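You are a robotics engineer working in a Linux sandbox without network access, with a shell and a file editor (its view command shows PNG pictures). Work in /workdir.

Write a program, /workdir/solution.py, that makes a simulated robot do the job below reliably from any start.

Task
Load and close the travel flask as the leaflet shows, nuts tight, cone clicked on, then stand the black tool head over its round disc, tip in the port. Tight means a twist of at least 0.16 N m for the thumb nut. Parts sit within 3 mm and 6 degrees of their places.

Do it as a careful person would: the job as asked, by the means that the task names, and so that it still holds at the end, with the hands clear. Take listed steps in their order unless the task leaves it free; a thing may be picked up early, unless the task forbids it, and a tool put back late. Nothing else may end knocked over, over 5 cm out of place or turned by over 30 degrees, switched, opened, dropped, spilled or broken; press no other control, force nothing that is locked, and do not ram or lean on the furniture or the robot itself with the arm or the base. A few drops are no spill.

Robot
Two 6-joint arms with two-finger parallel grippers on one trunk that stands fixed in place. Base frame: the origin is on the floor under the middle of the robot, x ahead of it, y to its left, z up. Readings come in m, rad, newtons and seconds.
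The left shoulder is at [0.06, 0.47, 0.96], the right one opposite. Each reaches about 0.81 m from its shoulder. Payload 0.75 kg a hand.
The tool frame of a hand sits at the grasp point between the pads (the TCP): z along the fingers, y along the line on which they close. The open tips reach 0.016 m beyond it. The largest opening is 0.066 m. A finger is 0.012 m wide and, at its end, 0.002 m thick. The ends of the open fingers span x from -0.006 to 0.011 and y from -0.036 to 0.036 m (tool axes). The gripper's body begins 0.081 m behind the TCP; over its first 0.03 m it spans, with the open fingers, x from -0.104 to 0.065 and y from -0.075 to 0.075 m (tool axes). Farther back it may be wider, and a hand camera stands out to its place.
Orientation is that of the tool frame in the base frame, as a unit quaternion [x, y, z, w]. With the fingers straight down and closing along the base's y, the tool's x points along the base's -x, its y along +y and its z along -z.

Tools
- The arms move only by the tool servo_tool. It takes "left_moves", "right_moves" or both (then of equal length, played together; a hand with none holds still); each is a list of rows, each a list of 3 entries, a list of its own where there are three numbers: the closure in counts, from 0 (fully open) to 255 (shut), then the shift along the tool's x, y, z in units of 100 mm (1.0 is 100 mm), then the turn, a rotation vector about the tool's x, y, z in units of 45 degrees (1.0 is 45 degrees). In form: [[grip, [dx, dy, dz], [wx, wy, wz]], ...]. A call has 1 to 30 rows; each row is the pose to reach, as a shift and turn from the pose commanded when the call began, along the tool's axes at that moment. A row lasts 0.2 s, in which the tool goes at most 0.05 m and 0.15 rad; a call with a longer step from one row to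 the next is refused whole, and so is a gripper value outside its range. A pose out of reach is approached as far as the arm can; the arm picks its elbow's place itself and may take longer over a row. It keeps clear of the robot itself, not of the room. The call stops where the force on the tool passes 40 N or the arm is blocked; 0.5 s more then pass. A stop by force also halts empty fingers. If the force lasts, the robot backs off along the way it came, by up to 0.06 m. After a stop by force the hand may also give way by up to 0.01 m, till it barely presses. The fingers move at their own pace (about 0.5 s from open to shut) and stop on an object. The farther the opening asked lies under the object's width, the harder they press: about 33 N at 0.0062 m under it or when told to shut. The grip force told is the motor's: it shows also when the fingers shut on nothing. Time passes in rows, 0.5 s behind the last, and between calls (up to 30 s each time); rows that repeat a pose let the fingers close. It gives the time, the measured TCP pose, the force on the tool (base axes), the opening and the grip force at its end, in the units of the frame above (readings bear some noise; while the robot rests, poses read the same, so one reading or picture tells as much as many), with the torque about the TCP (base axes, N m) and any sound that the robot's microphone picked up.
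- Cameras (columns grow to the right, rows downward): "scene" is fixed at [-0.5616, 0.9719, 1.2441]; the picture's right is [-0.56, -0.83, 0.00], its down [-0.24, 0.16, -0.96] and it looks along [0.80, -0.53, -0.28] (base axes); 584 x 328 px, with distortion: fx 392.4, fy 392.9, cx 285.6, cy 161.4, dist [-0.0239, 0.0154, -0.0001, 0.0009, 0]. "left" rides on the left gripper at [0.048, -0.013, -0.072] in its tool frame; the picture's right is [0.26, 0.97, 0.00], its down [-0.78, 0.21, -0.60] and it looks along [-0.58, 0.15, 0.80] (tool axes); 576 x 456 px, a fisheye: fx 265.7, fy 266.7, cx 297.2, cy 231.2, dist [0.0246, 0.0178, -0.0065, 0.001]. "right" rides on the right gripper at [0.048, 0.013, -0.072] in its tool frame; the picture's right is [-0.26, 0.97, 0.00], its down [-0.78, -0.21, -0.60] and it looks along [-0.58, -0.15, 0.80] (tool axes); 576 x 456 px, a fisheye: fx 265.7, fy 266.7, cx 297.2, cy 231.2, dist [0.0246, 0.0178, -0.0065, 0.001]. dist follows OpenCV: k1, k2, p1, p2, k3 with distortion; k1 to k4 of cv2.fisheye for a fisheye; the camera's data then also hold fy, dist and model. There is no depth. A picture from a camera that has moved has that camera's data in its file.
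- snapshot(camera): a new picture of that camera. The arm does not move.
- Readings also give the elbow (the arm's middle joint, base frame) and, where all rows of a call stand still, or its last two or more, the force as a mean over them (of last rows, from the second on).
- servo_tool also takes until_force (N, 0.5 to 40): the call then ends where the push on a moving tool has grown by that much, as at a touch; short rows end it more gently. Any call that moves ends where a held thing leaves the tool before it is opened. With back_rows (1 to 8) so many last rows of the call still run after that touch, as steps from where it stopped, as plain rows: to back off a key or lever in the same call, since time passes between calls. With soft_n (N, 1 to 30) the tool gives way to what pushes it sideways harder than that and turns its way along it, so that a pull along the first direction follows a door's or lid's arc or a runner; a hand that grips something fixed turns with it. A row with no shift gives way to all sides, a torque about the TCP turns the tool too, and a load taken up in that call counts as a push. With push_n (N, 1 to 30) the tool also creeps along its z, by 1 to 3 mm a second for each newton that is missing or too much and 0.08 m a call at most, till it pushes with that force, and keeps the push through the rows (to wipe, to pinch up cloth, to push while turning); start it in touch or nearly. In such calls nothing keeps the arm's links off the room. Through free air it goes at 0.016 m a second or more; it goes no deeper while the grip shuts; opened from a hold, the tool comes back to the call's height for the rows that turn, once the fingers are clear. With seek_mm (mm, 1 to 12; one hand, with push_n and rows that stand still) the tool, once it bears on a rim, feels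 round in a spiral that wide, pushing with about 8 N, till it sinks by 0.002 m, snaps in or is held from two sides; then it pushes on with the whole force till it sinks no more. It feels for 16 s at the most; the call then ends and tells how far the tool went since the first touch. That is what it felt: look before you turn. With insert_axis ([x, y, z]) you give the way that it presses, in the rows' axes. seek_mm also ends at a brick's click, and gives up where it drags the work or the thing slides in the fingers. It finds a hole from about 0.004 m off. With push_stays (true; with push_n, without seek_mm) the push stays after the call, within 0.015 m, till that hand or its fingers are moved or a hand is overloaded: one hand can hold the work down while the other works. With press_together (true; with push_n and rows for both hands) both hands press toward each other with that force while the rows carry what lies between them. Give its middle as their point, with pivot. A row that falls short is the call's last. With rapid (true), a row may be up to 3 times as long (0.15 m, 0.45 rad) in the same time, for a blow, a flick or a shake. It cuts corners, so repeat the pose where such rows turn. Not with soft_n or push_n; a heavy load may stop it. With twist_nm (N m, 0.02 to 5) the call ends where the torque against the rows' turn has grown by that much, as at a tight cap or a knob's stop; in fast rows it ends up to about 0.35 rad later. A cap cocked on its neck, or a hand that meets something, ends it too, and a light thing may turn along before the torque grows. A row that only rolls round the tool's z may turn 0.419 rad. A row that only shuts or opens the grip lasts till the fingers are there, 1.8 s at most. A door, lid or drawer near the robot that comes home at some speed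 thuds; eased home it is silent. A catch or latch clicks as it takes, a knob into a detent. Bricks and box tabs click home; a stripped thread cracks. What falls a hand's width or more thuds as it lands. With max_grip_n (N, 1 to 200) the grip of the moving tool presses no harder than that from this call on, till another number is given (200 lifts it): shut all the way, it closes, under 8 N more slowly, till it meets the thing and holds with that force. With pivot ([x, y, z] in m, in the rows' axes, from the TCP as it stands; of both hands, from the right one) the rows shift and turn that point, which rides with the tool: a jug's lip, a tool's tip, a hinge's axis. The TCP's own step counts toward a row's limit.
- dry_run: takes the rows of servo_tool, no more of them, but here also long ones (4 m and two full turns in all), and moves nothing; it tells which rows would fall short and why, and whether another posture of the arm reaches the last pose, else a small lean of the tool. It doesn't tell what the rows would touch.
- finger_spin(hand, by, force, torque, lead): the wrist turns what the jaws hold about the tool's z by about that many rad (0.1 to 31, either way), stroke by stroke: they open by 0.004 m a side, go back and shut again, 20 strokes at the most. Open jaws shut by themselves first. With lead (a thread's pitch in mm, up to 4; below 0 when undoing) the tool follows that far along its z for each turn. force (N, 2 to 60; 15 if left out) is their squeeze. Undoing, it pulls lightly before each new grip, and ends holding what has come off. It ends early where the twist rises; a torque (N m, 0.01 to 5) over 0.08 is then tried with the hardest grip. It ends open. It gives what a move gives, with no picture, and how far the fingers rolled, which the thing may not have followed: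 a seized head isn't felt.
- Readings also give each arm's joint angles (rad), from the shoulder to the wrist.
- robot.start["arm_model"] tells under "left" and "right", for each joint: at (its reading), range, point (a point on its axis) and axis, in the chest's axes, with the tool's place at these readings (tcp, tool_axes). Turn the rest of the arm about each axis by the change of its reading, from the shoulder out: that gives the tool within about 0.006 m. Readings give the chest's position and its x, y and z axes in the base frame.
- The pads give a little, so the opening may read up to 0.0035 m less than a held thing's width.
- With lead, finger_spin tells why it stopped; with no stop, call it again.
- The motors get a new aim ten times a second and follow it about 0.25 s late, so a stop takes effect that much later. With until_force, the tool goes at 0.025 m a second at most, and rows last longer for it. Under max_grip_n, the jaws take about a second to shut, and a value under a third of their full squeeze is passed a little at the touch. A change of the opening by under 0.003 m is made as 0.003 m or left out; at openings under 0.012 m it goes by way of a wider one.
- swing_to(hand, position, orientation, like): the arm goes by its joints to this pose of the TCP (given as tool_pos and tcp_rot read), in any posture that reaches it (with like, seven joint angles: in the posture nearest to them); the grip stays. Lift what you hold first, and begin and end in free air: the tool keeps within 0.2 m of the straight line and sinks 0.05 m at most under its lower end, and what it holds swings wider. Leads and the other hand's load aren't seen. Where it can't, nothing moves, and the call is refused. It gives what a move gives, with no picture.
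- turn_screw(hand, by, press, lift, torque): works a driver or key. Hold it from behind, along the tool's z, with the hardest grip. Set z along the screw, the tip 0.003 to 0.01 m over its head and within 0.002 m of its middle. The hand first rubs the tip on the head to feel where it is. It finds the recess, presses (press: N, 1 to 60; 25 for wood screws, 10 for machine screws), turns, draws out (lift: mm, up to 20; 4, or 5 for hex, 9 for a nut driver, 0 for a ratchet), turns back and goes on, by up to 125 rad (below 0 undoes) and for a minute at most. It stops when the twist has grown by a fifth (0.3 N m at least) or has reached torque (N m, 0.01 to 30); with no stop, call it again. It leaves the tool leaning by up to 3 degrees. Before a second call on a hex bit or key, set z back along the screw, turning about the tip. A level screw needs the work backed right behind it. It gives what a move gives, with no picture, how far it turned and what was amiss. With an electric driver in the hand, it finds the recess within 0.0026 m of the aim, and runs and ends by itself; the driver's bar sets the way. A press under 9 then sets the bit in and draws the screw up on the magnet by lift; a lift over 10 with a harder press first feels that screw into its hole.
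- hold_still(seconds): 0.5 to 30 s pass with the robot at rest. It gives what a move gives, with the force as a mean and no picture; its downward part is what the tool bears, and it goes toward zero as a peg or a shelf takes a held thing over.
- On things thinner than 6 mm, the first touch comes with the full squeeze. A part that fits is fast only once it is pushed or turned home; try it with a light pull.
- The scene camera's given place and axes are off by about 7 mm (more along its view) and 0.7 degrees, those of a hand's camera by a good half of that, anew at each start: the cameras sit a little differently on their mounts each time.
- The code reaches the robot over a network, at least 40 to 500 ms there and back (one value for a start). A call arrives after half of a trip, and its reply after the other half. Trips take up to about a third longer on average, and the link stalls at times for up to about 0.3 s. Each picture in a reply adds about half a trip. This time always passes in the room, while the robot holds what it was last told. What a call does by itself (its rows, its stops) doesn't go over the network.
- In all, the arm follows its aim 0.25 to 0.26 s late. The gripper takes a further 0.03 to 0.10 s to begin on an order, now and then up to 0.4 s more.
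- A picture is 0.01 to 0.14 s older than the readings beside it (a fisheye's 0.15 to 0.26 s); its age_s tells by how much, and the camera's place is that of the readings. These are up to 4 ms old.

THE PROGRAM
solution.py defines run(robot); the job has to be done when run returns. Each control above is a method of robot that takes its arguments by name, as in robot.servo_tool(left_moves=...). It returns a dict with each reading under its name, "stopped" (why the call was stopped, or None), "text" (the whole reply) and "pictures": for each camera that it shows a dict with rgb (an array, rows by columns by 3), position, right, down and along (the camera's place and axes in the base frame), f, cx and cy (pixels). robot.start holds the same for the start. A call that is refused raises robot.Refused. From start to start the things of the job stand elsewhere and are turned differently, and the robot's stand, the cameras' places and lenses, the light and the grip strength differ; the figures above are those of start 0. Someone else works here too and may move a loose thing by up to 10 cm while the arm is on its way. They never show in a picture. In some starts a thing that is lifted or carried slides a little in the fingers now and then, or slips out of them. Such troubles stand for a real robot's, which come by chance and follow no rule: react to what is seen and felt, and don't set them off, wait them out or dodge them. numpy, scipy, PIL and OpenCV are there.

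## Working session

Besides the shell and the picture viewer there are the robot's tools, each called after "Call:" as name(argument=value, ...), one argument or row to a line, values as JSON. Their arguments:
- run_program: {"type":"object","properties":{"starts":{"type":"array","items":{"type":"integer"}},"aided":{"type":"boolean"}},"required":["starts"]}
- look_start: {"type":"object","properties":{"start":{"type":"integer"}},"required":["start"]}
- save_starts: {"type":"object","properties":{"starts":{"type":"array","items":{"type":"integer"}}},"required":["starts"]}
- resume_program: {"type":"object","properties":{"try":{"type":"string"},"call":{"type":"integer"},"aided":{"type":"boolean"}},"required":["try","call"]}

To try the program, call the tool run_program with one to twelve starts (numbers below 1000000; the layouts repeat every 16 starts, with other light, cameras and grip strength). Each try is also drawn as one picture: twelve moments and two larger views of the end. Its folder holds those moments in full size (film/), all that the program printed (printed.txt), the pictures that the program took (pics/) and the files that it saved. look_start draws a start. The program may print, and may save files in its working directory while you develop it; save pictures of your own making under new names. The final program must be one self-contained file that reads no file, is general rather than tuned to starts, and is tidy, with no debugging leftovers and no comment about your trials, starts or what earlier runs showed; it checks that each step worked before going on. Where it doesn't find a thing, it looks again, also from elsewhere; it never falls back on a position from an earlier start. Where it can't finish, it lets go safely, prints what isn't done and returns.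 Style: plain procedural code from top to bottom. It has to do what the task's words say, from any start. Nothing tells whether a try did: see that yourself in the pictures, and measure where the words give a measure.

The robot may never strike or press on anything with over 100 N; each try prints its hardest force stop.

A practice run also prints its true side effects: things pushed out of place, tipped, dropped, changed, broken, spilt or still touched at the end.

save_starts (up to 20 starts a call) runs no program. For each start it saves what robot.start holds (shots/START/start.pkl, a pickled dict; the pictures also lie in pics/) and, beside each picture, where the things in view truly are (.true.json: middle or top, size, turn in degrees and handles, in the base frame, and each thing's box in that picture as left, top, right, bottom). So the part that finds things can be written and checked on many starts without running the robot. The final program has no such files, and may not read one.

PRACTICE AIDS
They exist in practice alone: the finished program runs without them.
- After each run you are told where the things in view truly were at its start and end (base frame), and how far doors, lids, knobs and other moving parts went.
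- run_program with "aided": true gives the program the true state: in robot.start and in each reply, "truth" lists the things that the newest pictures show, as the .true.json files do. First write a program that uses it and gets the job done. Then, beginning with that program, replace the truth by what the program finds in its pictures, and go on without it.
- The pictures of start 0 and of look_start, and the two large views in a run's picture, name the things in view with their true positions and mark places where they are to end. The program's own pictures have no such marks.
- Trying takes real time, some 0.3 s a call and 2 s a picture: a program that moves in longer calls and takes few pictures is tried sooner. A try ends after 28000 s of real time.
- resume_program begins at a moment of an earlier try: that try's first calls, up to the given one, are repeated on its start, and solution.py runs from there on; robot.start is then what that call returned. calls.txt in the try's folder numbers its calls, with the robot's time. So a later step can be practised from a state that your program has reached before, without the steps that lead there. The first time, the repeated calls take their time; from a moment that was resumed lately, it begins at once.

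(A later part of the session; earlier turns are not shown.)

View /workdir/v/scene0.png

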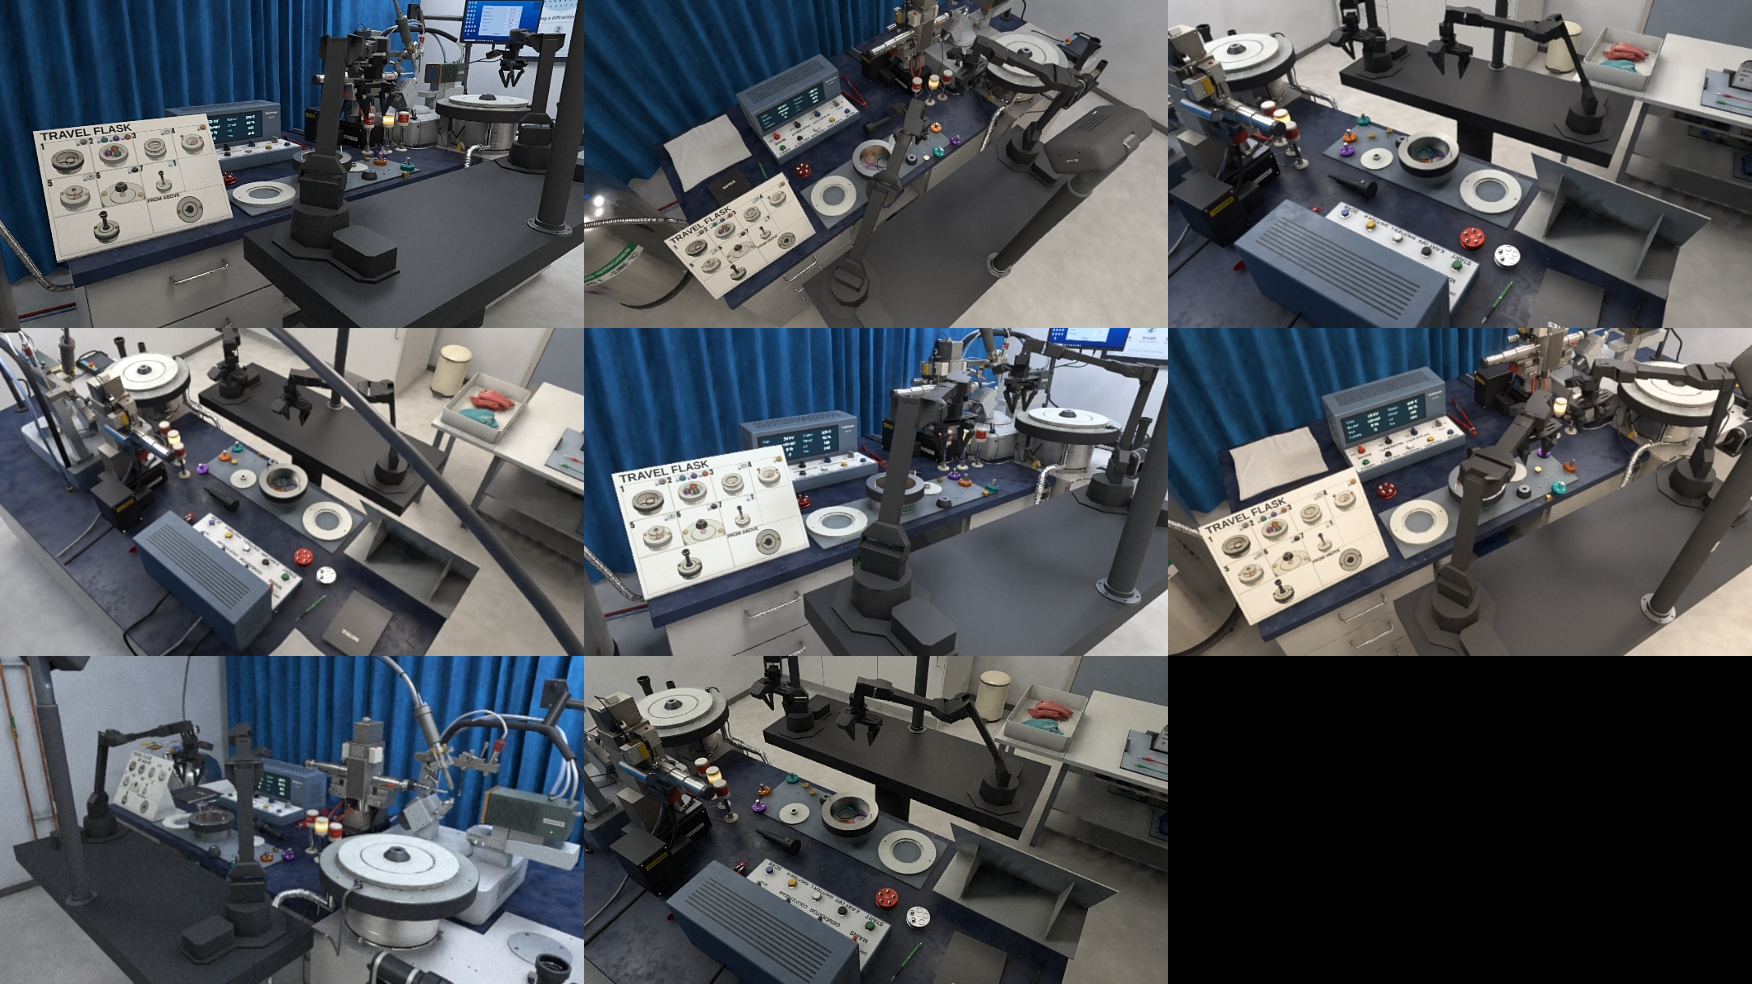

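View /workdir/v/left0.png

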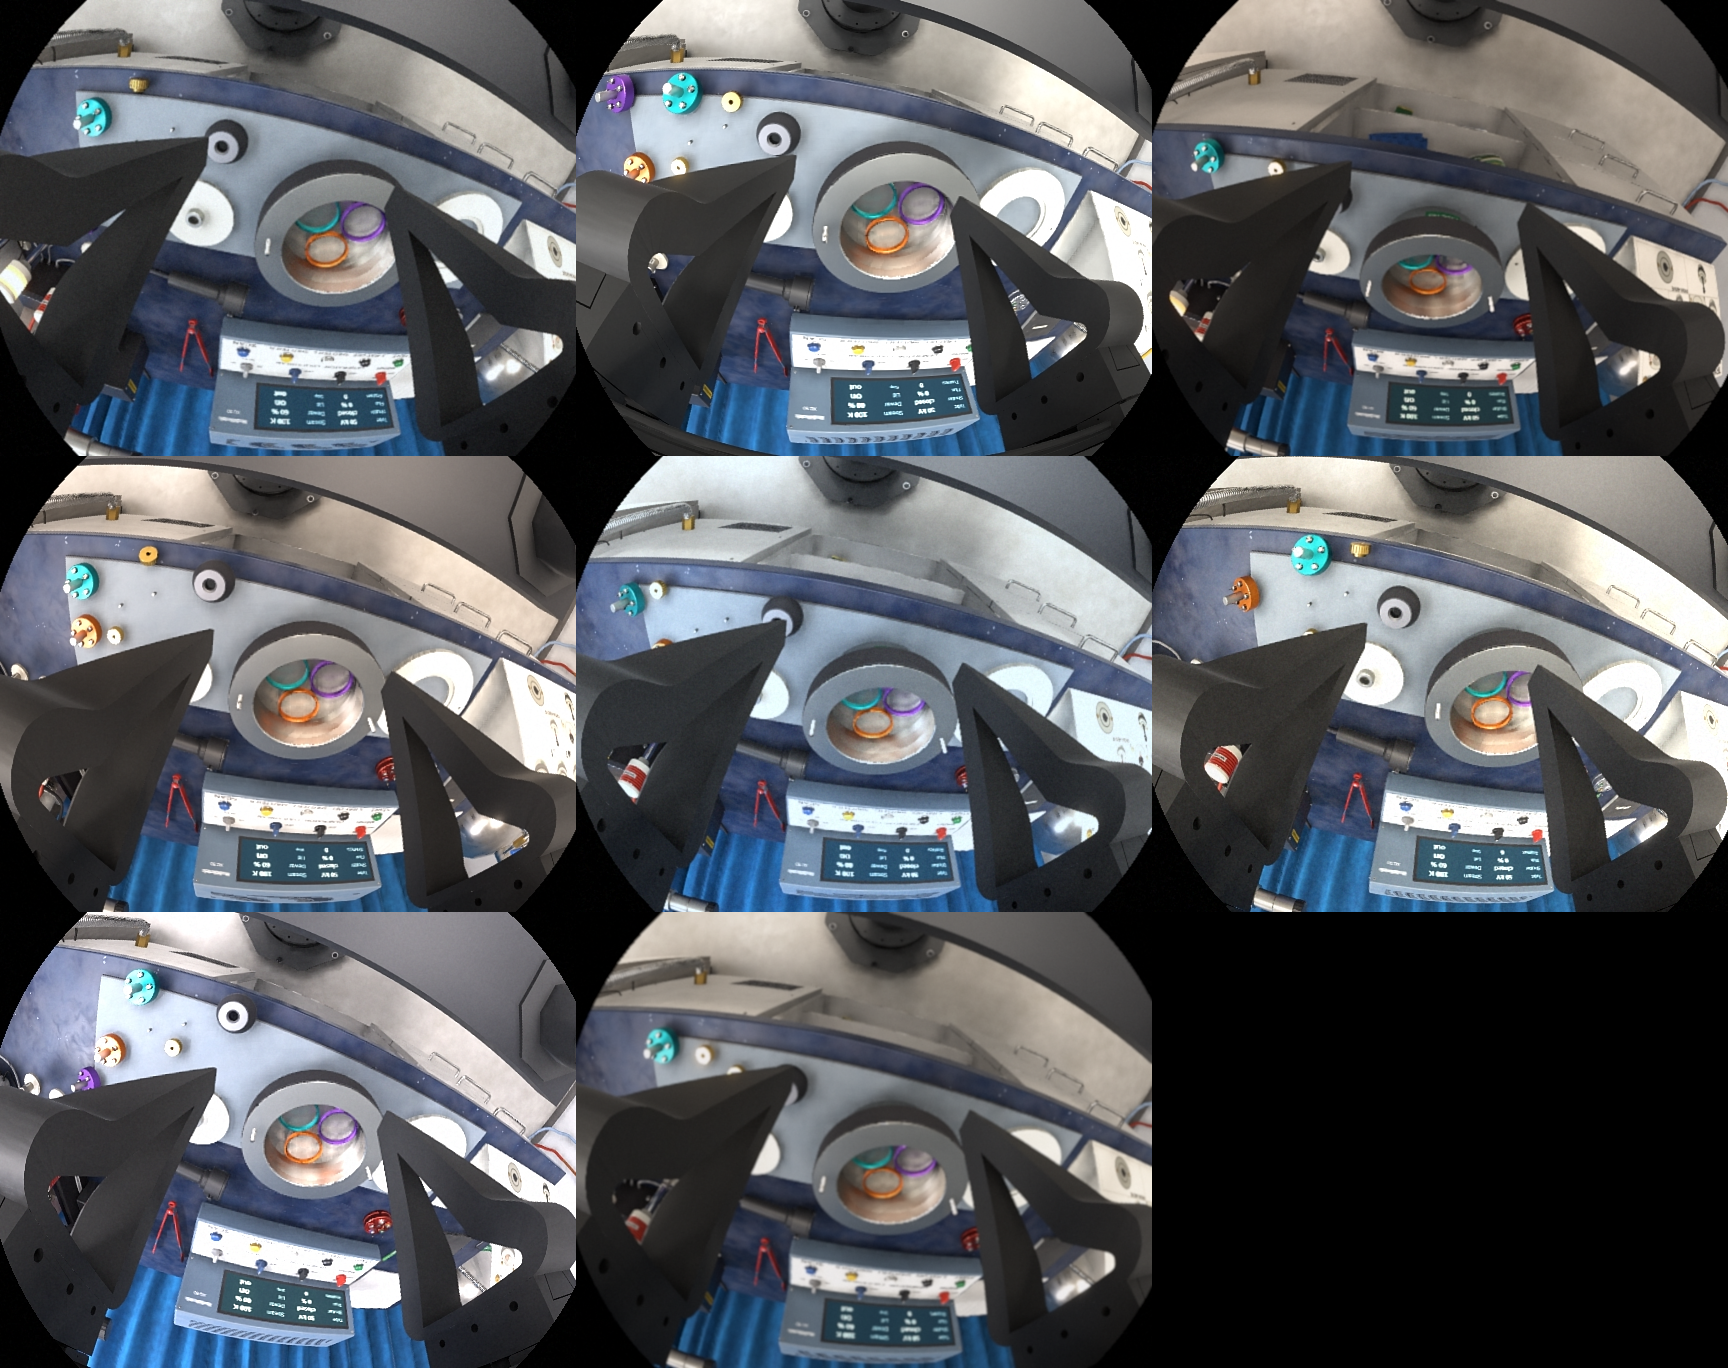

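```bash
cd /workdir; python3 -c "
import json,pickle, numpy as np
from scipy.spatial.transform import Rotation as R
np.set_printoptions(precision=4,suppress=True,linewidth=200)
for s in range(16):
    d=pickle.load(open(f'shots/{s}/start.pkl','rb'))
    for h in ['left','right']:
        p=d['pictures'][h]
        Rt=R.from_quat(d[h+'_tcp_rot']).as_matrix()
        print(s,h,Rt.T@(p['position']-d[h+'_tool_pos']),Rt.T@p['right'],Rt.T@p['along'],p['f'],p['fy'],p['cx'],p['cy'],p['dist'])
"
```

```text
0 left [ 0.0488 -0.012  -0.0715] [0.2574 0.9663 0.0005] [-0.5749  0.1527  0.8038] 265.7 266.7 297.2 231.2 [ 0.0246  0.0178 -0.0065  0.001 ]
0 right [ 0.0484  0.0132 -0.073 ] [-0.2553  0.9668  0.0019] [-0.5767 -0.154   0.8024] 265.7 266.7 297.2 231.2 [ 0.0246  0.0178 -0.0065  0.001 ]
1 left [ 0.0485 -0.0138 -0.0718] [ 0.2549  0.9669 -0.0003] [-0.576   0.1522  0.8032] 265.7 266.7 297.2 231.2 [ 0.0246  0.0178 -0.0065  0.001 ]
1 right [ 0.0487  0.0127 -0.0729] [-0.2563  0.9666  0.0014] [-0.5773 -0.1543  0.8019] 265.7 266.7 297.2 231.2 [ 0.0246  0.0178 -0.0065  0.001 ]
2 left [ 0.0482 -0.0118 -0.0716] [0.2563 0.9667 0.0002] [-0.5747  0.1522  0.8041] 265.7 266.7 297.2 231.2 [ 0.0246  0.0178 -0.0065  0.001 ]
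2 right [ 0.0477  0.013  -0.0731] [-0.257   0.9664  0.0023] [-0.5752 -0.1549  0.8032] 265.7 266.7 297.2 231.2 [ 0.0246  0.0178 -0.0065  0.001 ]
3 left [ 0.0475 -0.0137 -0.0713] [0.256  0.9666 0.001 ] [-0.5768  0.1518  0.8027] 265.7 266.7 297.2 231.2 [ 0.0246  0.0178 -0.0065  0.001 ]
3 right [ 0.0486  0.0121 -0.0733] [-0.257   0.9664 -0.0003] [-0.5781 -0.1535  0.8014] 265.7 266.7 297.2 231.2 [ 0.0246  0.0178 -0.0065  0.001 ]
4 left [ 0.0492 -0.0126 -0.0713] [0.2584 0.9661 0.0009] [-0.5754  0.1531  0.8035] 265.7 266.7 297.2 231.2 [ 0.0246  0.0178 -0.0065  0.001 ]
4 right [ 0.0482  0.0131 -0.073 ] [-0.2541  0.9672  0.    ] [-0.5762 -0.1516  0.8032] 265.7 266.7 297.2 231.2 [ 0.0246  0.0178 -0.0065  0.001 ]
5 left [ 0.0476 -0.0134 -0.0715] [0.2559 0.9667 0.0017] [-0.5779  0.1517  0.8019] 265.7 266.7 297.2 231.2 [ 0.0246  0.0178 -0.0065  0.001 ]
5 right [ 0.0488  0.0122 -0.0727] [-0.2555  0.9667 -0.0002] [-0.5786 -0.1527  0.8012] 265.7 266.7 297.2 231.2 [ 0.0246  0.0178 -0.0065  0.001 ]
6 left [ 0.0494 -0.0127 -0.0711] [0.2575 0.9663 0.0014] [-0.5773  0.1527  0.8021] 265.7 266.7 297.2 231.2 [ 0.0246  0.0178 -0.0065  0.001 ]
6 right [ 0.0484  0.0137 -0.0733] [-0.2555  0.9668 -0.0004] [-0.5782 -0.1525  0.8016] 265.7 266.7 297.2 231.2 [ 0.0246  0.0178 -0.0065  0.001 ]
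7 left [ 0.0483 -0.0117 -0.0716] [ 0.2573  0.9663 -0.0002] [-0.5755  0.1534  0.8033] 265.7 266.7 297.2 231.2 [ 0.0246  0.0178 -0.0065  0.001 ]
7 right [ 0.0478  0.0132 -0.073 ] [-0.2572  0.9663  0.0007] [-0.5758 -0.1538  0.803 ] 265.7 266.7 297.2 231.2 [ 0.0246  0.0178 -0.0065  0.001 ]
8 left [ 0.0483 -0.0141 -0.0714] [0.2564 0.9666 0.0011] [-0.5771  0.1522  0.8023] 265.7 266.7 297.2 231.2 [ 0.0246  0.0178 -0.0065  0.001 ]
8 right [ 0.0491  0.0124 -0.0729] [-0.257   0.9664 -0.0001] [-0.5775 -0.1535  0.8017] 265.7 266.7 297.2 231.2 [ 0.0246  0.0178 -0.0065  0.001 ]
9 left [ 0.0491 -0.0118 -0.0711] [0.2584 0.966  0.0009] [-0.5772  0.1536  0.802 ] 265.7 266.7 297.2 231.2 [ 0.0246  0.0178 -0.0065  0.001 ]
9 right [ 0.0477  0.0134 -0.0733] [-0.255   0.967   0.0008] [-0.5768 -0.1527  0.8024] 265.7 266.7 297.2 231.2 [ 0.0246  0.0178 -0.0065  0.001 ]
10 left [ 0.0493 -0.0122 -0.0715] [0.2582 0.9661 0.0007] [-0.5754  0.1532  0.8034] 265.7 266.7 297.2 231.2 [ 0.0246  0.0178 -0.0065  0.001 ]
10 right [ 0.0486  0.0135 -0.0729] [-0.2549  0.9669  0.0008] [-0.5776 -0.153   0.8019] 265.7 266.7 297.2 231.2 [ 0.0246  0.0178 -0.0065  0.001 ]
11 left [ 0.0477 -0.0126 -0.0717] [0.2554 0.9668 0.0028] [-0.5785  0.1505  0.8017] 265.7 266.7 297.2 231.2 [ 0.0246  0.0178 -0.0065  0.001 ]
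11 right [ 0.0482  0.0125 -0.0729] [-0.2574  0.9663  0.0021] [-0.5778 -0.1558  0.8013] 265.7 266.7 297.2 231.2 [ 0.0246  0.0178 -0.0065  0.001 ]
12 left [ 0.0488 -0.0125 -0.0714] [ 0.258   0.9661 -0.0018] [-0.5747  0.1549  0.8035] 265.7 266.7 297.2 231.2 [ 0.0246  0.0178 -0.0065  0.001 ]
12 right [ 0.0484  0.013  -0.073 ] [-0.2563  0.9666 -0.0004] [-0.5769 -0.1526  0.8024] 265.7 266.7 297.2 231.2 [ 0.0246  0.0178 -0.0065  0.001 ]
13 left [ 0.0492 -0.0137 -0.0712] [0.2574 0.9664 0.0007] [-0.576   0.1529  0.803 ] 265.7 266.7 297.2 231.2 [ 0.0246  0.0178 -0.0065  0.001 ]
13 right [ 0.0489  0.0133 -0.0735] [-0.2558  0.9667  0.0001] [-0.577  -0.1528  0.8023] 265.7 266.7 297.2 231.2 [ 0.0246  0.0178 -0.0065  0.001 ]
14 left [ 0.0498 -0.0136 -0.0708] [ 0.2585  0.9661 -0.0002] [-0.5768  0.1545  0.8022] 265.7 266.7 297.2 231.2 [ 0.0246  0.0178 -0.0065  0.001 ]
14 right [ 0.0489  0.0134 -0.0734] [-0.2541  0.9672 -0.001 ] [-0.5771 -0.1507  0.8026] 265.7 266.7 297.2 231.2 [ 0.0246  0.0178 -0.0065  0.001 ]
15 left [ 0.0476 -0.0118 -0.0713] [0.257  0.9664 0.0014] [-0.5773  0.1524  0.8021] 265.7 266.7 297.2 231.2 [ 0.0246  0.0178 -0.0065  0.001 ]
15 right [ 0.0476  0.0127 -0.073 ] [-0.2571  0.9663  0.001 ] [-0.5767 -0.1542  0.8023] 265.7 266.7 297.2 231.2 [ 0.0246  0.0178 -0.0065  0.001 ]
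```

Call:
look_start(
  start=2,
)

```text
clock: 0.0
left_tool_pos: [0.286, 0.0411, 1.0516]
left_tcp_rot: [0.003, 1.0, 0.01, -0.005]
left_wrist_force: [-0.7, -1.0, 1.0]
left_ft_torque: [0.07, 0.0, -0.02]
left_width: 0.066
left_gripper_force: 0.0
left_joint angles: [1.086, 0.492, 0.0, 0.894, 0.002, 1.778, 1.079]
left_elbow: [0.1509, 0.2979, 1.1962]
right_tool_pos: [0.3573, -0.2922, 1.054]
right_tcp_rot: [-0.002, 1.0, -0.005, -0.008]
right_wrist_force: [-0.3, 0.9, -0.6]
right_ft_torque: [-0.02, 0.02, 0.0]
right_width: 0.066
right_gripper_force: 0.1
right_joint angles: [0.539, -0.03, 0.0, 1.627, 0.0, 1.566, 0.536]
right_elbow: [0.1029, -0.444, 1.262]
chest position: [-0.0002, -0.0, 0.9601]
chest axes: [[1.0, -0.0002, 0.0], [0.0002, 1.0, 0.0], [0.0, 0.0, 1.0]]
pictures: runs/002_start2/pics/000_scene.png, runs/002_start2/pics/000_right.png, runs/002_start2/pics/000_left.png
```

View /workdir/runs/002_start2/pics/000_scene.png

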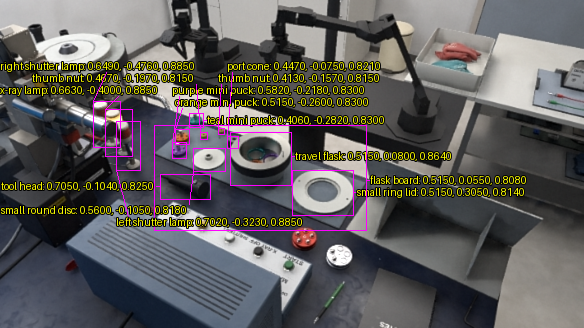

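```bash
cd /workdir; python3 -c "
import cv2, numpy as np
ims=[cv2.imread(f'shots/{s}/pics/000_right.png') for s in range(1,7)]
cv2.imwrite(f'v/a.png',np.vstack([np.hstack(ims[3*r:3*r+3]) for r in range(2)]))
"
```

```text
(no output)
```

View /workdir/v/a.png

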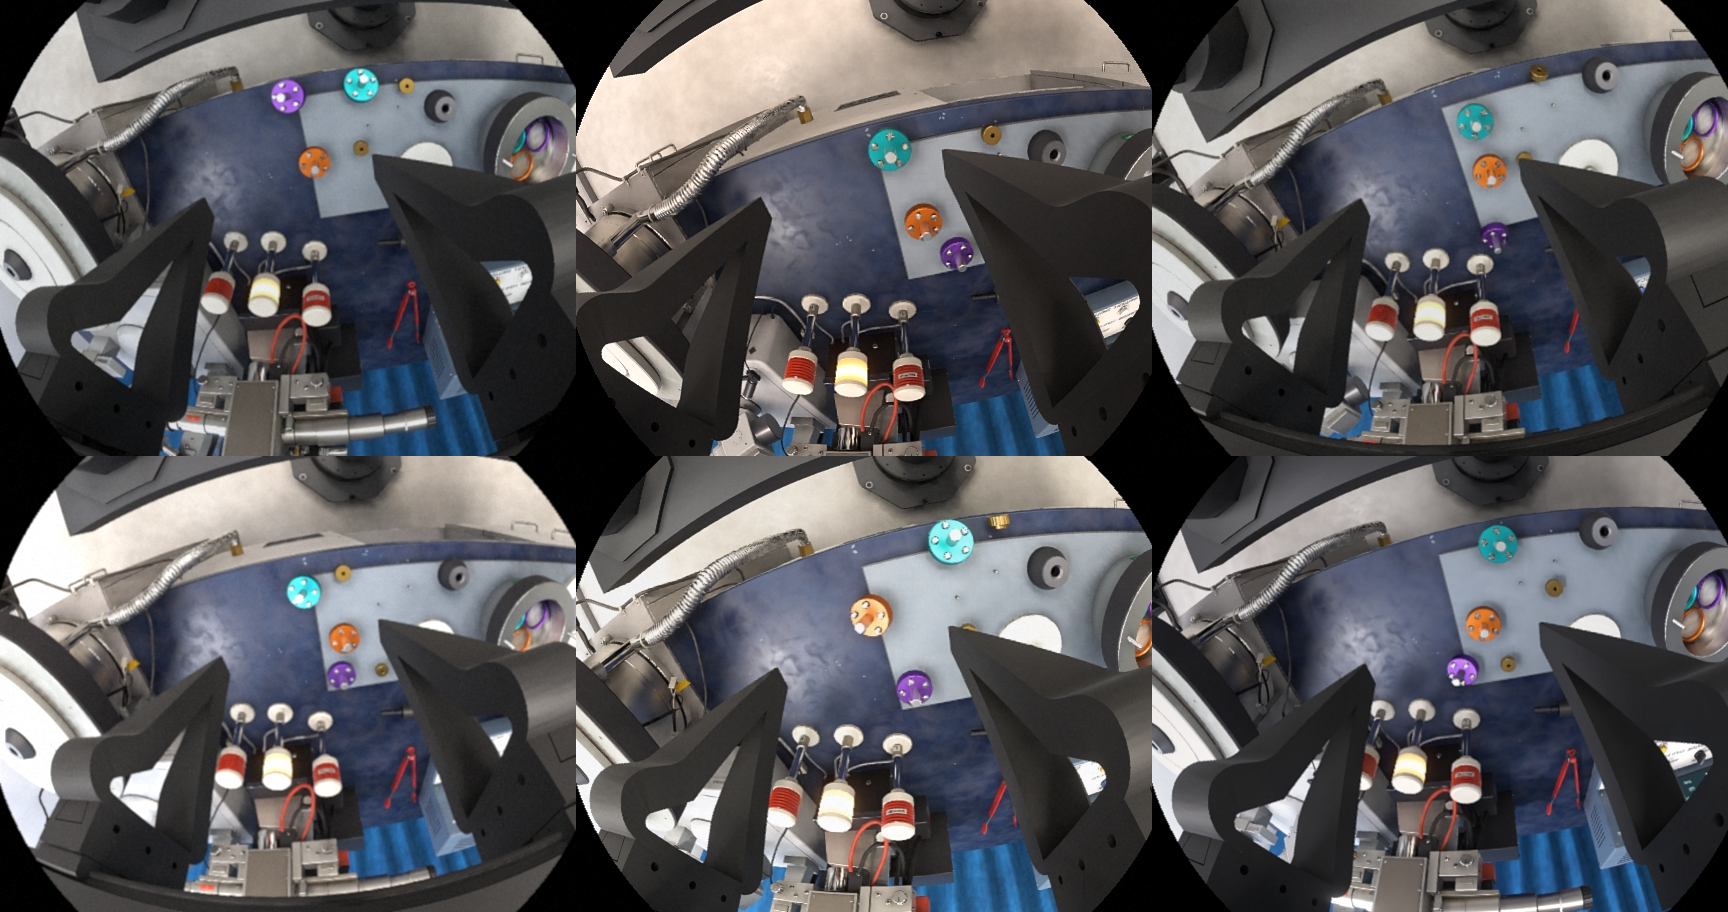

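```bash
cd /workdir; cat > solution.py <<'EOF'
import os, pickle, sys, time
import numpy as np
from scipy.spatial.transform import Rotation as Rot

def run(robot):
    print(os.getcwd(), os.listdir('.'), os.path.exists('/workdir/shots'), sys.version)
    print([a for a in dir(robot) if not a.startswith('_')])
    log=[('start',robot.start)]
    def show(tag,r):
        log.append((tag,r))
        print('---',tag); print(r['text'][:1500]); print(list(r.keys()), list(r.get('pictures',{}).keys()))
    def quat(yaw,tilt=0,az=0):
        R=Rot.from_rotvec(np.radians(tilt)*np.array([np.sin(np.radians(az)),-np.cos(np.radians(az)),0]))*Rot.from_euler('z',yaw,degrees=True)*Rot.from_quat([0,1,0,0])
        return R.as_quat().tolist()
    print(robot.start.get('truth'))
    show('up',robot.servo_tool(left_moves=[[0,[0,0,-0.1],[0,0,0]]]))
    show('snap',robot.snapshot(camera='left'))
    show('dry',robot.dry_run(left_moves=[[0,[-3,-1,0],[0,0,0]]]))
    for p,q in [([0.40,0.18,1.02],quat(0)),([0.40,0.18,0.98],quat(0)),([0.40,0.18,0.98],quat(-60)),([0.40,0.40,0.95],quat(0)),([0.40,0.40,0.88],quat(0)),([0.40,0.2,1.02],quat(0)),([0.37,0.02,0.97],quat(-50)),([0.35,0.025,0.88],quat(-50)),([0.44,0.0,0.89],quat(-50,15,-50)),([0.55,0.02,0.93],quat(-45,40,-45)),([0.3,0.3,1.05],quat(0))]:
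        try:
            show(f'swing {p} {q}',robot.swing_to(hand='left',position=p,orientation=q))
            log.append(('snap',robot.snapshot(camera='left')))
        except robot.Refused as e:
            print('refused',e)
    for p,q in [([0.32,-0.15,1.0],quat(45)),([0.34,-0.16,0.89],quat(45)),([0.30,-0.09,0.86],quat(45)),([0.45,-0.15,0.92],quat(45)),([0.55,-0.05,0.94],quat(45,40,45)),([0.32,-0.15,1.0],quat(45))]:
        try:
            show(f'swing {p} {q}',robot.swing_to(hand='right',position=p,orientation=q))
            log.append(('snap',robot.snapshot(camera='right')))
        except robot.Refused as e:
            print('refused',e)
    pickle.dump(log,open('log.pkl','wb'))
EOF
```

```text
(no output)
```

Call:
save_starts(
  starts=[16,17,18,5001],
)

```text
shots/16: start.pkl, pics/000_scene.true.json, pics/000_right.true.json, pics/000_left.true.json
shots/17: start.pkl, pics/000_scene.true.json, pics/000_right.true.json, pics/000_left.true.json
shots/18: start.pkl, pics/000_scene.true.json, pics/000_right.true.json, pics/000_left.true.json
shots/5001: start.pkl, pics/000_scene.true.json, pics/000_right.true.json, pics/000_left.true.json
```

Call:
run_program(
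  starts=[3],
  aided=true,
)

```text
start 3: the program ran to its end; ended at 25 s after 37 calls; force stops 0; side effects: none; picture: runs/004_start3/film.png
truly, at the start (base frame, m): orange mini puck middle [0.415, -0.16, 0.83], turned -90.0 degrees; purple mini puck middle [0.537, -0.18, 0.828], turned -33.0 degrees; teal mini puck middle [0.337, -0.16, 0.83], turned -90.0 degrees; small ring lid middle [0.415, 0.405, 0.814], turned -90.0 degrees; small round disc middle [0.46, -0.005, 0.818], turned -90.0 degrees; tool head middle [0.605, -0.004, 0.825], turned 147.0 degrees; thumb nut middle [0.295, -0.057, 0.81], turned -112.0 degrees; thumb nut middle [0.412, -0.105, 0.815], turned 0.0 degrees; port cone middle [0.313, 0.034, 0.821], turned -95.0 degrees; travel flask middle [0.415, 0.18, 0.864], turned -90.0 degrees; flask board middle [0.415, 0.155, 0.808], turned -90.0 degrees; x-ray lamp middle [0.564, -0.3, 0.885], turned -90.0 degrees; left shutter lamp middle [0.602, -0.223, 0.885], turned -90.0 degrees; right shutter lamp middle [0.549, -0.376, 0.885], turned -90.0 degrees; left mirror knob middle [0.69, -0.237, 1.039], turned to 0.0 degrees (shut -150.0, open 150.0)
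truly, at the end (base frame, m): orange mini puck middle [0.415, -0.16, 0.83], turned -90.0 degrees; purple mini puck middle [0.537, -0.18, 0.828], turned -33.0 degrees; teal mini puck middle [0.313, -0.124, 0.83], turned -82.0 degrees; small ring lid middle [0.415, 0.405, 0.814], turned -90.0 degrees; small round disc middle [0.46, -0.005, 0.818], turned -90.0 degrees; tool head middle [0.605, -0.004, 0.825], turned 147.0 degrees; thumb nut middle [0.295, -0.057, 0.81], turned -112.0 degrees; thumb nut middle [0.412, -0.105, 0.815], turned 0.0 degrees; port cone middle [0.313, 0.034, 0.821], turned -95.0 degrees; travel flask middle [0.415, 0.18, 0.864], turned -90.0 degrees; x-ray lamp middle [0.564, -0.3, 0.885], turned -90.0 degrees; left shutter lamp middle [0.602, -0.223, 0.885], turned -90.0 degrees; flask board middle [0.415, 0.155, 0.808], turned -90.0 degrees; right shutter lamp middle [0.549, -0.376, 0.885], turned -90.0 degrees; red sample puck middle [0.61, 0.44, 0.812], turned -90.0 degrees
truly, parts that move: left mirror knob turns from -150 (shut) to 150 (open) degrees: 0 at the start, 0 to 0 on the way, 0 at the end; right shutter button slides from 0 (shut) to 3 (open) mm: -0 at the start, -0 to -0 on the way, -0 at the end; scan button slides from 0 (shut) to 3 (open) mm: -0 at the start, -0 to -0 on the way, -0 at the end; voltage dial turns from 0 (shut) to 270 (open) degrees: 270 at the start, 270 to 270 on the way, 270 at the end; left shutter button slides from 0 (shut) to 3 (open) mm: -0 at the start, -0 to -0 on the way, -0 at the end; yellow cable tag turns from -70 (shut) to 70 (open) degrees: 0 at the start, 0 to 0 on the way, 0 at the end
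', 'right_gripper_force', 'right_joint angles', 'right_elbow', 'chest position', 'chest axes', 'truth', 'pictures'] []
--- swing [0.55, -0.05, 0.94] [-0.3596047974904982, 0.8681627791959909, 0.1308854423858668, 0.31598541012516207]
clock: 23.4
left_tool_pos: [0.3, 0.299, 1.0439]
left_tcp_rot: [0.004, 1.0, 0.005, -0.007]
left_wrist_force: [3.7, -3.1, 1.4]
left_ft_torque: [-0.08, -0.08, -0.1]
left_width: 0.066
left_gripper_force: 0.1
left_joint angles: [0.62, -0.199, 0.0, 1.843, 0.0, 1.515, 0.609]
left_elbow: [0.059, 0.4701, 1.2659]
right_tool_pos: [0.5473, -0.0558, 0.9251]
right_tcp_rot: [-0.36, 0.875, 0.123, 0.3]
right_wrist_force: [-7.6, -7.6, -0.3]
right_ft_torque: [-0.09, 0.1, 0.1]
right_width: 0.066
right_gripper_force: 0.1
right_joint angles: [0.688, 0.648, 0.0, 1.196, 0.094, 0.644, -0.152]
right_elbow: [0.237, -0.3249, 1.163]
chest position: [0.0002, 0.0, 0.96]
chest axes: [[1.0, 0.0, 0.0], [0.0, 1.0, 0.0], [0.0, 0.0, 1.0]]
['stopped', 'text', 'clock', 'left_tool_pos', 'left_tcp_rot', 'left_wrist_force', 'left_ft_torque', 'left_width', 'left_gripper_force', 'left_joint angles', 'left_elbow', 'right_tool_pos', 'right_tcp_rot', 'right_wrist_force', 'right_ft_torque', 'right_width', 'right_gripper_force', 'right_joint angles', 'right_elbow', 'chest position', 'chest axes', 'truth', 'pictures'] []
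--- swing [0.32, -0.15, 1.0] [-0.3826834323650898, 0.9238795325112867, 0.0, 0.0]
clock: 25.1
left_tool_pos: [0.2999, 0.2991, 1.0439]
left_tcp_rot: [0.004, 1.0, 0.006, -0.007]
left_wrist_force: [3.8, -3.2, 0.7]
left_ft_torque: [-0.08, -0.04, -0.08]
left_width: 0.066
left_gripper_force: 0.0
left_joint angles: [0.62, -0.199, 0.0, 1.843, 0.0, 1.515, 0.609]
left_elbow: [0.059, 0.4701, 1.2659]
right_tool_pos: [0.3216, -0.1498, 0.9881]
right_tcp_rot: [-0.385, 0.923, -0.004, -0.011]
right_wrist_force: [5.9, 6.0, 0.8]
right_ft_torque: [0.11, -0.02, 0.1]
right_width: 0.066
right_gripper_force: 0.0
right_joint angles: [0.885, 0.218, 0.0, 1.529, 0.002, 1.419, 0.093]
right_elbow: [0.1378, -0.3752, 1.2401]
chest position: [0.0002, 0.0, 0.96]
chest axes: [[1.0, 0.0, 0.0], [0.0, 1.0, 0.0], [0.0, 0.0, 1.0]]
['stopped', 'text', 'clock', 'left_tool_pos', 'left_tcp_rot', 'left_wrist_force', 'left_ft_torque', 'left_width', 'left_gripper_force', 'left_joint angles', 'left_elbow', 'right_tool_pos', 'right_tcp_rot', 'right_wrist_force', 'right_ft_torque', 'right_width', 'right_gripper_force', 'right_joint angles', 'right_elbow', 'chest position', 'chest axes', 'truth', 'pictures'] []
```

```bash
cd /workdir; python3 -c "
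import json,pickle
for s in [16,17,18,5001]:
    seen={}
    for c in ['scene','left','right']:
        for t in json.load(open(f'shots/{s}/pics/000_{c}.true.json'))['things']:
            seen[(t['name'],tuple(t['centre']))]=t
    print(s,[(k[0][:8],k[1],t.get('tilt')) for k,t in seen.items() if 'lamp' not in k[0]])
    d=pickle.load(open(f'shots/{s}/start.pkl','rb'))
    print(s,d['left_tool_pos'],d['right_tool_pos'],d['pictures']['scene']['position'],d['pictures']['left']['f'])
"
```

```text
16 [('orange m', (0.44, -0.128, 0.83), 0), ('purple m', (0.51, -0.209, 0.828), 18), ('teal min', (0.337, -0.16, 0.83), 0), ('small ri', (0.415, 0.405, 0.814), 0), ('small ro', (0.46, -0.005, 0.818), 0), ('tool hea', (0.605, -0.004, 0.825), 83), ('thumb nu', (0.292, -0.094, 0.812), 90), ('thumb nu', (0.498, -0.115, 0.815), 0), ('port con', (0.347, 0.025, 0.821), 0), ('travel f', (0.415, 0.18, 0.864), 0), ('flask bo', (0.415, 0.155, 0.808), 0), ('left mir', (0.69, -0.238, 1.039), None)]
16 [0.2794, 0.0757, 1.0525] [0.3165, -0.1564, 1.0524] [-0.5793  1.1798  1.8073] 265.7
17 [('orange m', (0.411, -0.291, 0.83), 0), ('purple m', (0.299, -0.312, 0.827), 15), ('teal min', (0.298, -0.202, 0.829), 21), ('small ri', (0.415, 0.305, 0.814), 0), ('small ro', (0.46, -0.105, 0.818), 0), ('tool hea', (0.605, -0.104, 0.825), 83), ('thumb nu', (0.31, -0.133, 0.815), 0), ('thumb nu', (0.4, -0.214, 0.815), 0), ('port con', (0.347, -0.075, 0.821), 0), ('travel f', (0.415, 0.08, 0.864), 0), ('flask bo', (0.415, 0.055, 0.808), 0), ('left mir', (0.69, -0.338, 1.039), None)]
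17 [0.289, -0.0039, 1.0507] [0.2871, -0.2072, 1.1352] [-0.3835  0.6746  1.8324] 265.7
18 [('orange m', (0.515, -0.26, 0.83), 0), ('purple m', (0.582, -0.218, 0.83), 0), ('teal min', (0.406, -0.282, 0.83), 0), ('small ri', (0.515, 0.305, 0.814), 0), ('small ro', (0.56, -0.105, 0.818), 0), ('tool hea', (0.705, -0.104, 0.825), 83), ('thumb nu', (0.413, -0.157, 0.815), 0), ('thumb nu', (0.467, -0.197, 0.815), 0), ('port con', (0.447, -0.075, 0.821), 0), ('travel f', (0.515, 0.08, 0.864), 0), ('flask bo', (0.515, 0.055, 0.808), 0)]
18 [0.2874, 0.0272, 1.0515] [0.2777, -0.2197, 1.1313] [1.2346 0.9846 2.0938] 265.7
5001 [('orange m', (0.401, -0.186, 0.83), 0), ('purple m', (0.493, -0.16, 0.83), 0), ('teal min', (0.325, -0.169, 0.83), 0), ('small ri', (0.415, 0.405, 0.814), 0), ('small ro', (0.46, -0.005, 0.818), 0), ('tool hea', (0.605, -0.004, 0.825), 83), ('thumb nu', (0.443, -0.088, 0.815), 0), ('thumb nu', (0.376, -0.052, 0.815), 0), ('port con', (0.314, 0.025, 0.821), 0), ('travel f', (0.415, 0.18, 0.864), 0), ('flask bo', (0.415, 0.155, 0.808), 0), ('left mir', (0.69, -0.237, 1.039), None)]
5001 [0.2779, 0.0797, 1.052] [0.3101, -0.1708, 1.0975] [-0.7442  1.6768  1.6794] 265.7
```

```bash
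cd /workdir; ls runs/004_start3 runs/004_start3/pics | head -70 | tr '\n' ' '; echo; head -c 3000 runs/004_start3/printed.txt; echo; grep -n -A8 -- '--- dry' runs/004_start3/printed.txt | cut -c1-600; cat runs/004_start3/calls.txt | cut -c1-150 | head -8
```

```text
runs/004_start3: calls.txt film film.png log.pkl pics printed.txt solution.py  runs/004_start3/pics: 000_left.json 000_left.png 000_right.json 000_right.png 000_scene.json 000_scene.png 002_left.json 002_left.png 005_left.json 005_left.png 007_left.json 007_left.png 009_left.json 009_left.png 012_left.json 012_left.png 014_left.json 014_left.png 016_left.json 016_left.png 018_left.json 018_left.png 021_left.json 021_left.png 023_left.json 023_left.png 025_left.json 025_left.png 027_left.json 027_left.png 030_right.json 030_right.png 032_right.json 032_right.png 034_right.json 034_right.png 036_right.json 036_right.png 039_right.json 039_right.png 041_right.json 041_right.png 
/workdir/runs/004_start3 ['.link', 'solution.py', 'printed.txt', 'pics'] True 3.13.15 (main, Aug  5 2026, 12:25:43) [GCC 15.3.0]
['Refused', 'start']
[{'name': 'orange mini puck', 'centre': [0.415, -0.16, 0.83], 'size': [0.05, 0.05, 0.044], 'yaw': -90.0, 'tilt': 0, 'foot_top_z': [0.808, 0.852]}, {'name': 'purple mini puck', 'centre': [0.537, -0.18, 0.828], 'size': [0.05, 0.05, 0.044], 'yaw': -33.0, 'tilt': 16, 'foot_top_z': [0.797, 0.858]}, {'name': 'teal mini puck', 'centre': [0.337, -0.16, 0.83], 'size': [0.05, 0.05, 0.044], 'yaw': -90.0, 'tilt': 0, 'foot_top_z': [0.808, 0.852]}, {'name': 'small ring lid', 'centre': [0.415, 0.405, 0.814], 'size': [0.189, 0.188, 0.012], 'yaw': -90.0, 'tilt': 0, 'foot_top_z': [0.808, 0.82]}, {'name': 'small round disc', 'centre': [0.46, -0.005, 0.818], 'size': [0.11, 0.11, 0.02], 'yaw': -90.0, 'tilt': 0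, 'foot_top_z': [0.808, 0.828]}, {'name': 'tool head', 'centre': [0.605, -0.004, 0.825], 'size': [0.066, 0.057, 0.185], 'yaw': 147.0, 'tilt': 83, 'foot_top_z': [0.776, 0.873]}, {'name': 'thumb nut', 'centre': [0.295, -0.057, 0.81], 'size': [0.024, 0.024, 0.015], 'yaw': -112.0, 'tilt': 46, 'foot_top_z': [0.795, 0.826]}, {'name': 'thumb nut', 'centre': [0.412, -0.105, 0.815], 'size': [0.024, 0.024, 0.015], 'yaw': 0.0, 'tilt': 0, 'foot_top_z': [0.808, 0.823]}, {'name': 'port cone', 'centre': [0.313, 0.034, 0.821], 'size': [0.054, 0.054, 0.027], 'yaw': -95.0, 'tilt': 0, 'foot_top_z': [0.808, 0.835]}, {'name': 'travel flask', 'centre': [0.415, 0.18, 0.864], 'size': [0.196, 0.196, 0.112], 'yaw': -90.0, 'tilt': 0, 'foot_top_z': [0.808, 0.92]}, {'name': 'flask board', 'centre': [0.415, 0.155, 0.808], 'size': [0.71, 0.22, 0.016], 'yaw': -90.0, 'tilt': 0, 'foot_top_z': [0.8, 0.816]}, {'name': 'x-ray lamp', 'centre': [0.564, -0.3, 0.885], 'size': [0.05, 0.05, 0.171], 'yaw': -90.0, 'tilt': 0, 'foot_top_z': [0.8, 0.971]}, {'name': 'left shutter lamp', 'centre': [0.602, -0.223, 0.885], 'size': [0.05, 0.05, 0.171], 'yaw': -90.0, 'tilt': 0, 'foot_top_z': [0.8, 0.971]}, {'name': 'right shutter lamp', 'centre': [0.549, -0.376, 0.885], 'size': [0.05, 0.05, 0.171], 'yaw': -90.0, 'tilt': 0, 'foot_top_z': [0.8, 0.971]}, {'name': 'left mirror knob', 'centre': [0.69, -0.237, 1.039], 'handles': [[0.69, -0.237, 1.039]], 'moves': 'turns', 'axis': [1.0, 0.0, 0.0], 'pivot': [0.705, -0.237, 1.039], 'now': 0.0, 'shut_open': [-150.0, 150.0]}]
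--- up
clock: 0.8
left_tool_pos: [0.2682, 0.1101, 1.0842]
left_tcp_rot: [0.002, 1.0, 0.009, -0.004]
left_wrist_force: [-3.6, 5.6, -4.0]
left_ft_torque: [-0.07, -0.04, -0.02]
left_width: 0.066
left_gripper_force: 0.0
left_joint angles: [1.047, 0.218, 0.0, 1.206, 0.0, 1.738, 1.042]
left_elbow: [0.1221, 0.3639, 1.24]
right_tool_pos: [0.3049, -0.1795, 1.1086]
right_tcp_rot: [-0.003, 1.0, -0.009, -0.007]
right_wrist_force: [-2.8, -1.5, -2.3]
right_ft_torque: [0.1, 0.0, 0.0]
right_width: 0.066
right_gripper_force: 0.1
right_joint angles: [0.871, 0.101, 0.0, 1.281, 0.0, 1.78, 0.866]
right_elbow: [0.1181, -0.401, 1.
29:--- dry
30-left hand would fall short: row 1 (row 1: the arm is stretched; short by 0.204 m and 0.0 rad; no clear posture reaches the last pose from here)
31-['stopped', 'text', 'left hand would fall short', 'truth', 'pictures'] []
32---- swing [0.4, 0.18, 1.02] [0.0, 1.0, 0.0, 0.0]
33-clock: 2.1
34-left_tool_pos: [0.4002, 0.1814, 1.0169]
35-left_tcp_rot: [-0.003, 1.0, 0.003, -0.003]
36-left_wrist_force: [0.4, 0.0, 2.6]
37-left_ft_torque: [0.04, 0.05, 0.09]
1 0.8 s servo_tool
2 0.8 s snapshot
3 0.9 s dry_run
4 2.1 s swing_to
5 2.2 s snapshot
6 3.1 s swing_to
7 3.3 s snapshot
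8 4.9 s swing_to
```

View /workdir/runs/004_start3/film.png

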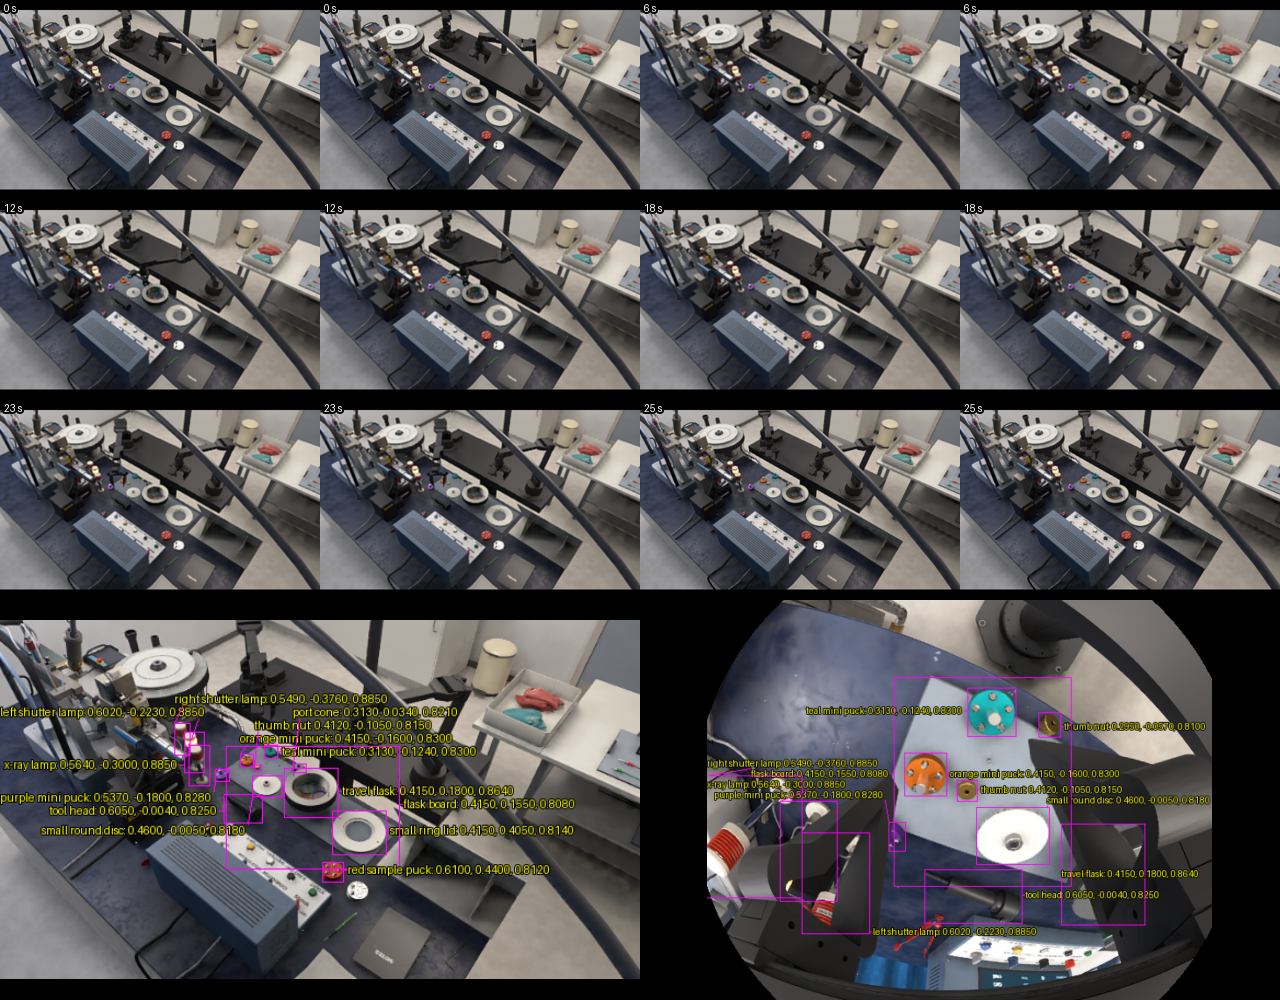

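```bash
cd /workdir; cat > mont.py <<'EOF'
import sys, cv2, numpy as np
def mont(ims,out='v/a.png',cols=3,scale=1.0,labels=None):
    ims=[cv2.imread(i) if isinstance(i,str) else i for i in ims]
    H=max(i.shape[0] for i in ims); W=max(i.shape[1] for i in ims)
    o=[]
    for k,i in enumerate(ims):
        c=np.zeros((H,W,3),np.uint8); c[:i.shape[0],:i.shape[1]]=i
        if scale!=1: c=cv2.resize(c,None,fx=scale,fy=scale,interpolation=cv2.INTER_CUBIC if scale>1 else cv2.INTER_AREA)
        if labels: cv2.putText(c,str(labels[k]),(4,14),0,0.5,(0,255,255),1)
        o.append(c)
    cols=min(cols,len(o))
    while len(o)%cols: o.append(np.zeros_like(o[0]))
    cv2.imwrite('/workdir/'+out,np.vstack([np.hstack(o[r:r+cols]) for r in range(0,len(o),cols)]))
if __name__=='__main__':
    mont(sys.argv[4:],sys.argv[1],int(sys.argv[2]),float(sys.argv[3]),[a.split('/')[-1][:-4] for a in sys.argv[4:]])
EOF
P=runs/004_start3/pics; python3 mont.py v/a.png 2 1.5 $P/007_left.png $P/009_left.png $P/012_left.png $P/014_left.png;  python3 mont.py v/b.png 2 1.5 $P/021_left.png $P/023_left.png $P/025_left.png $P/039_right.png; python3 mont.py v/c.png 2 1.5 $P/030_right.png $P/032_right.png $P/034_right.png $P/036_right.png
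```

```text
(no output)
```

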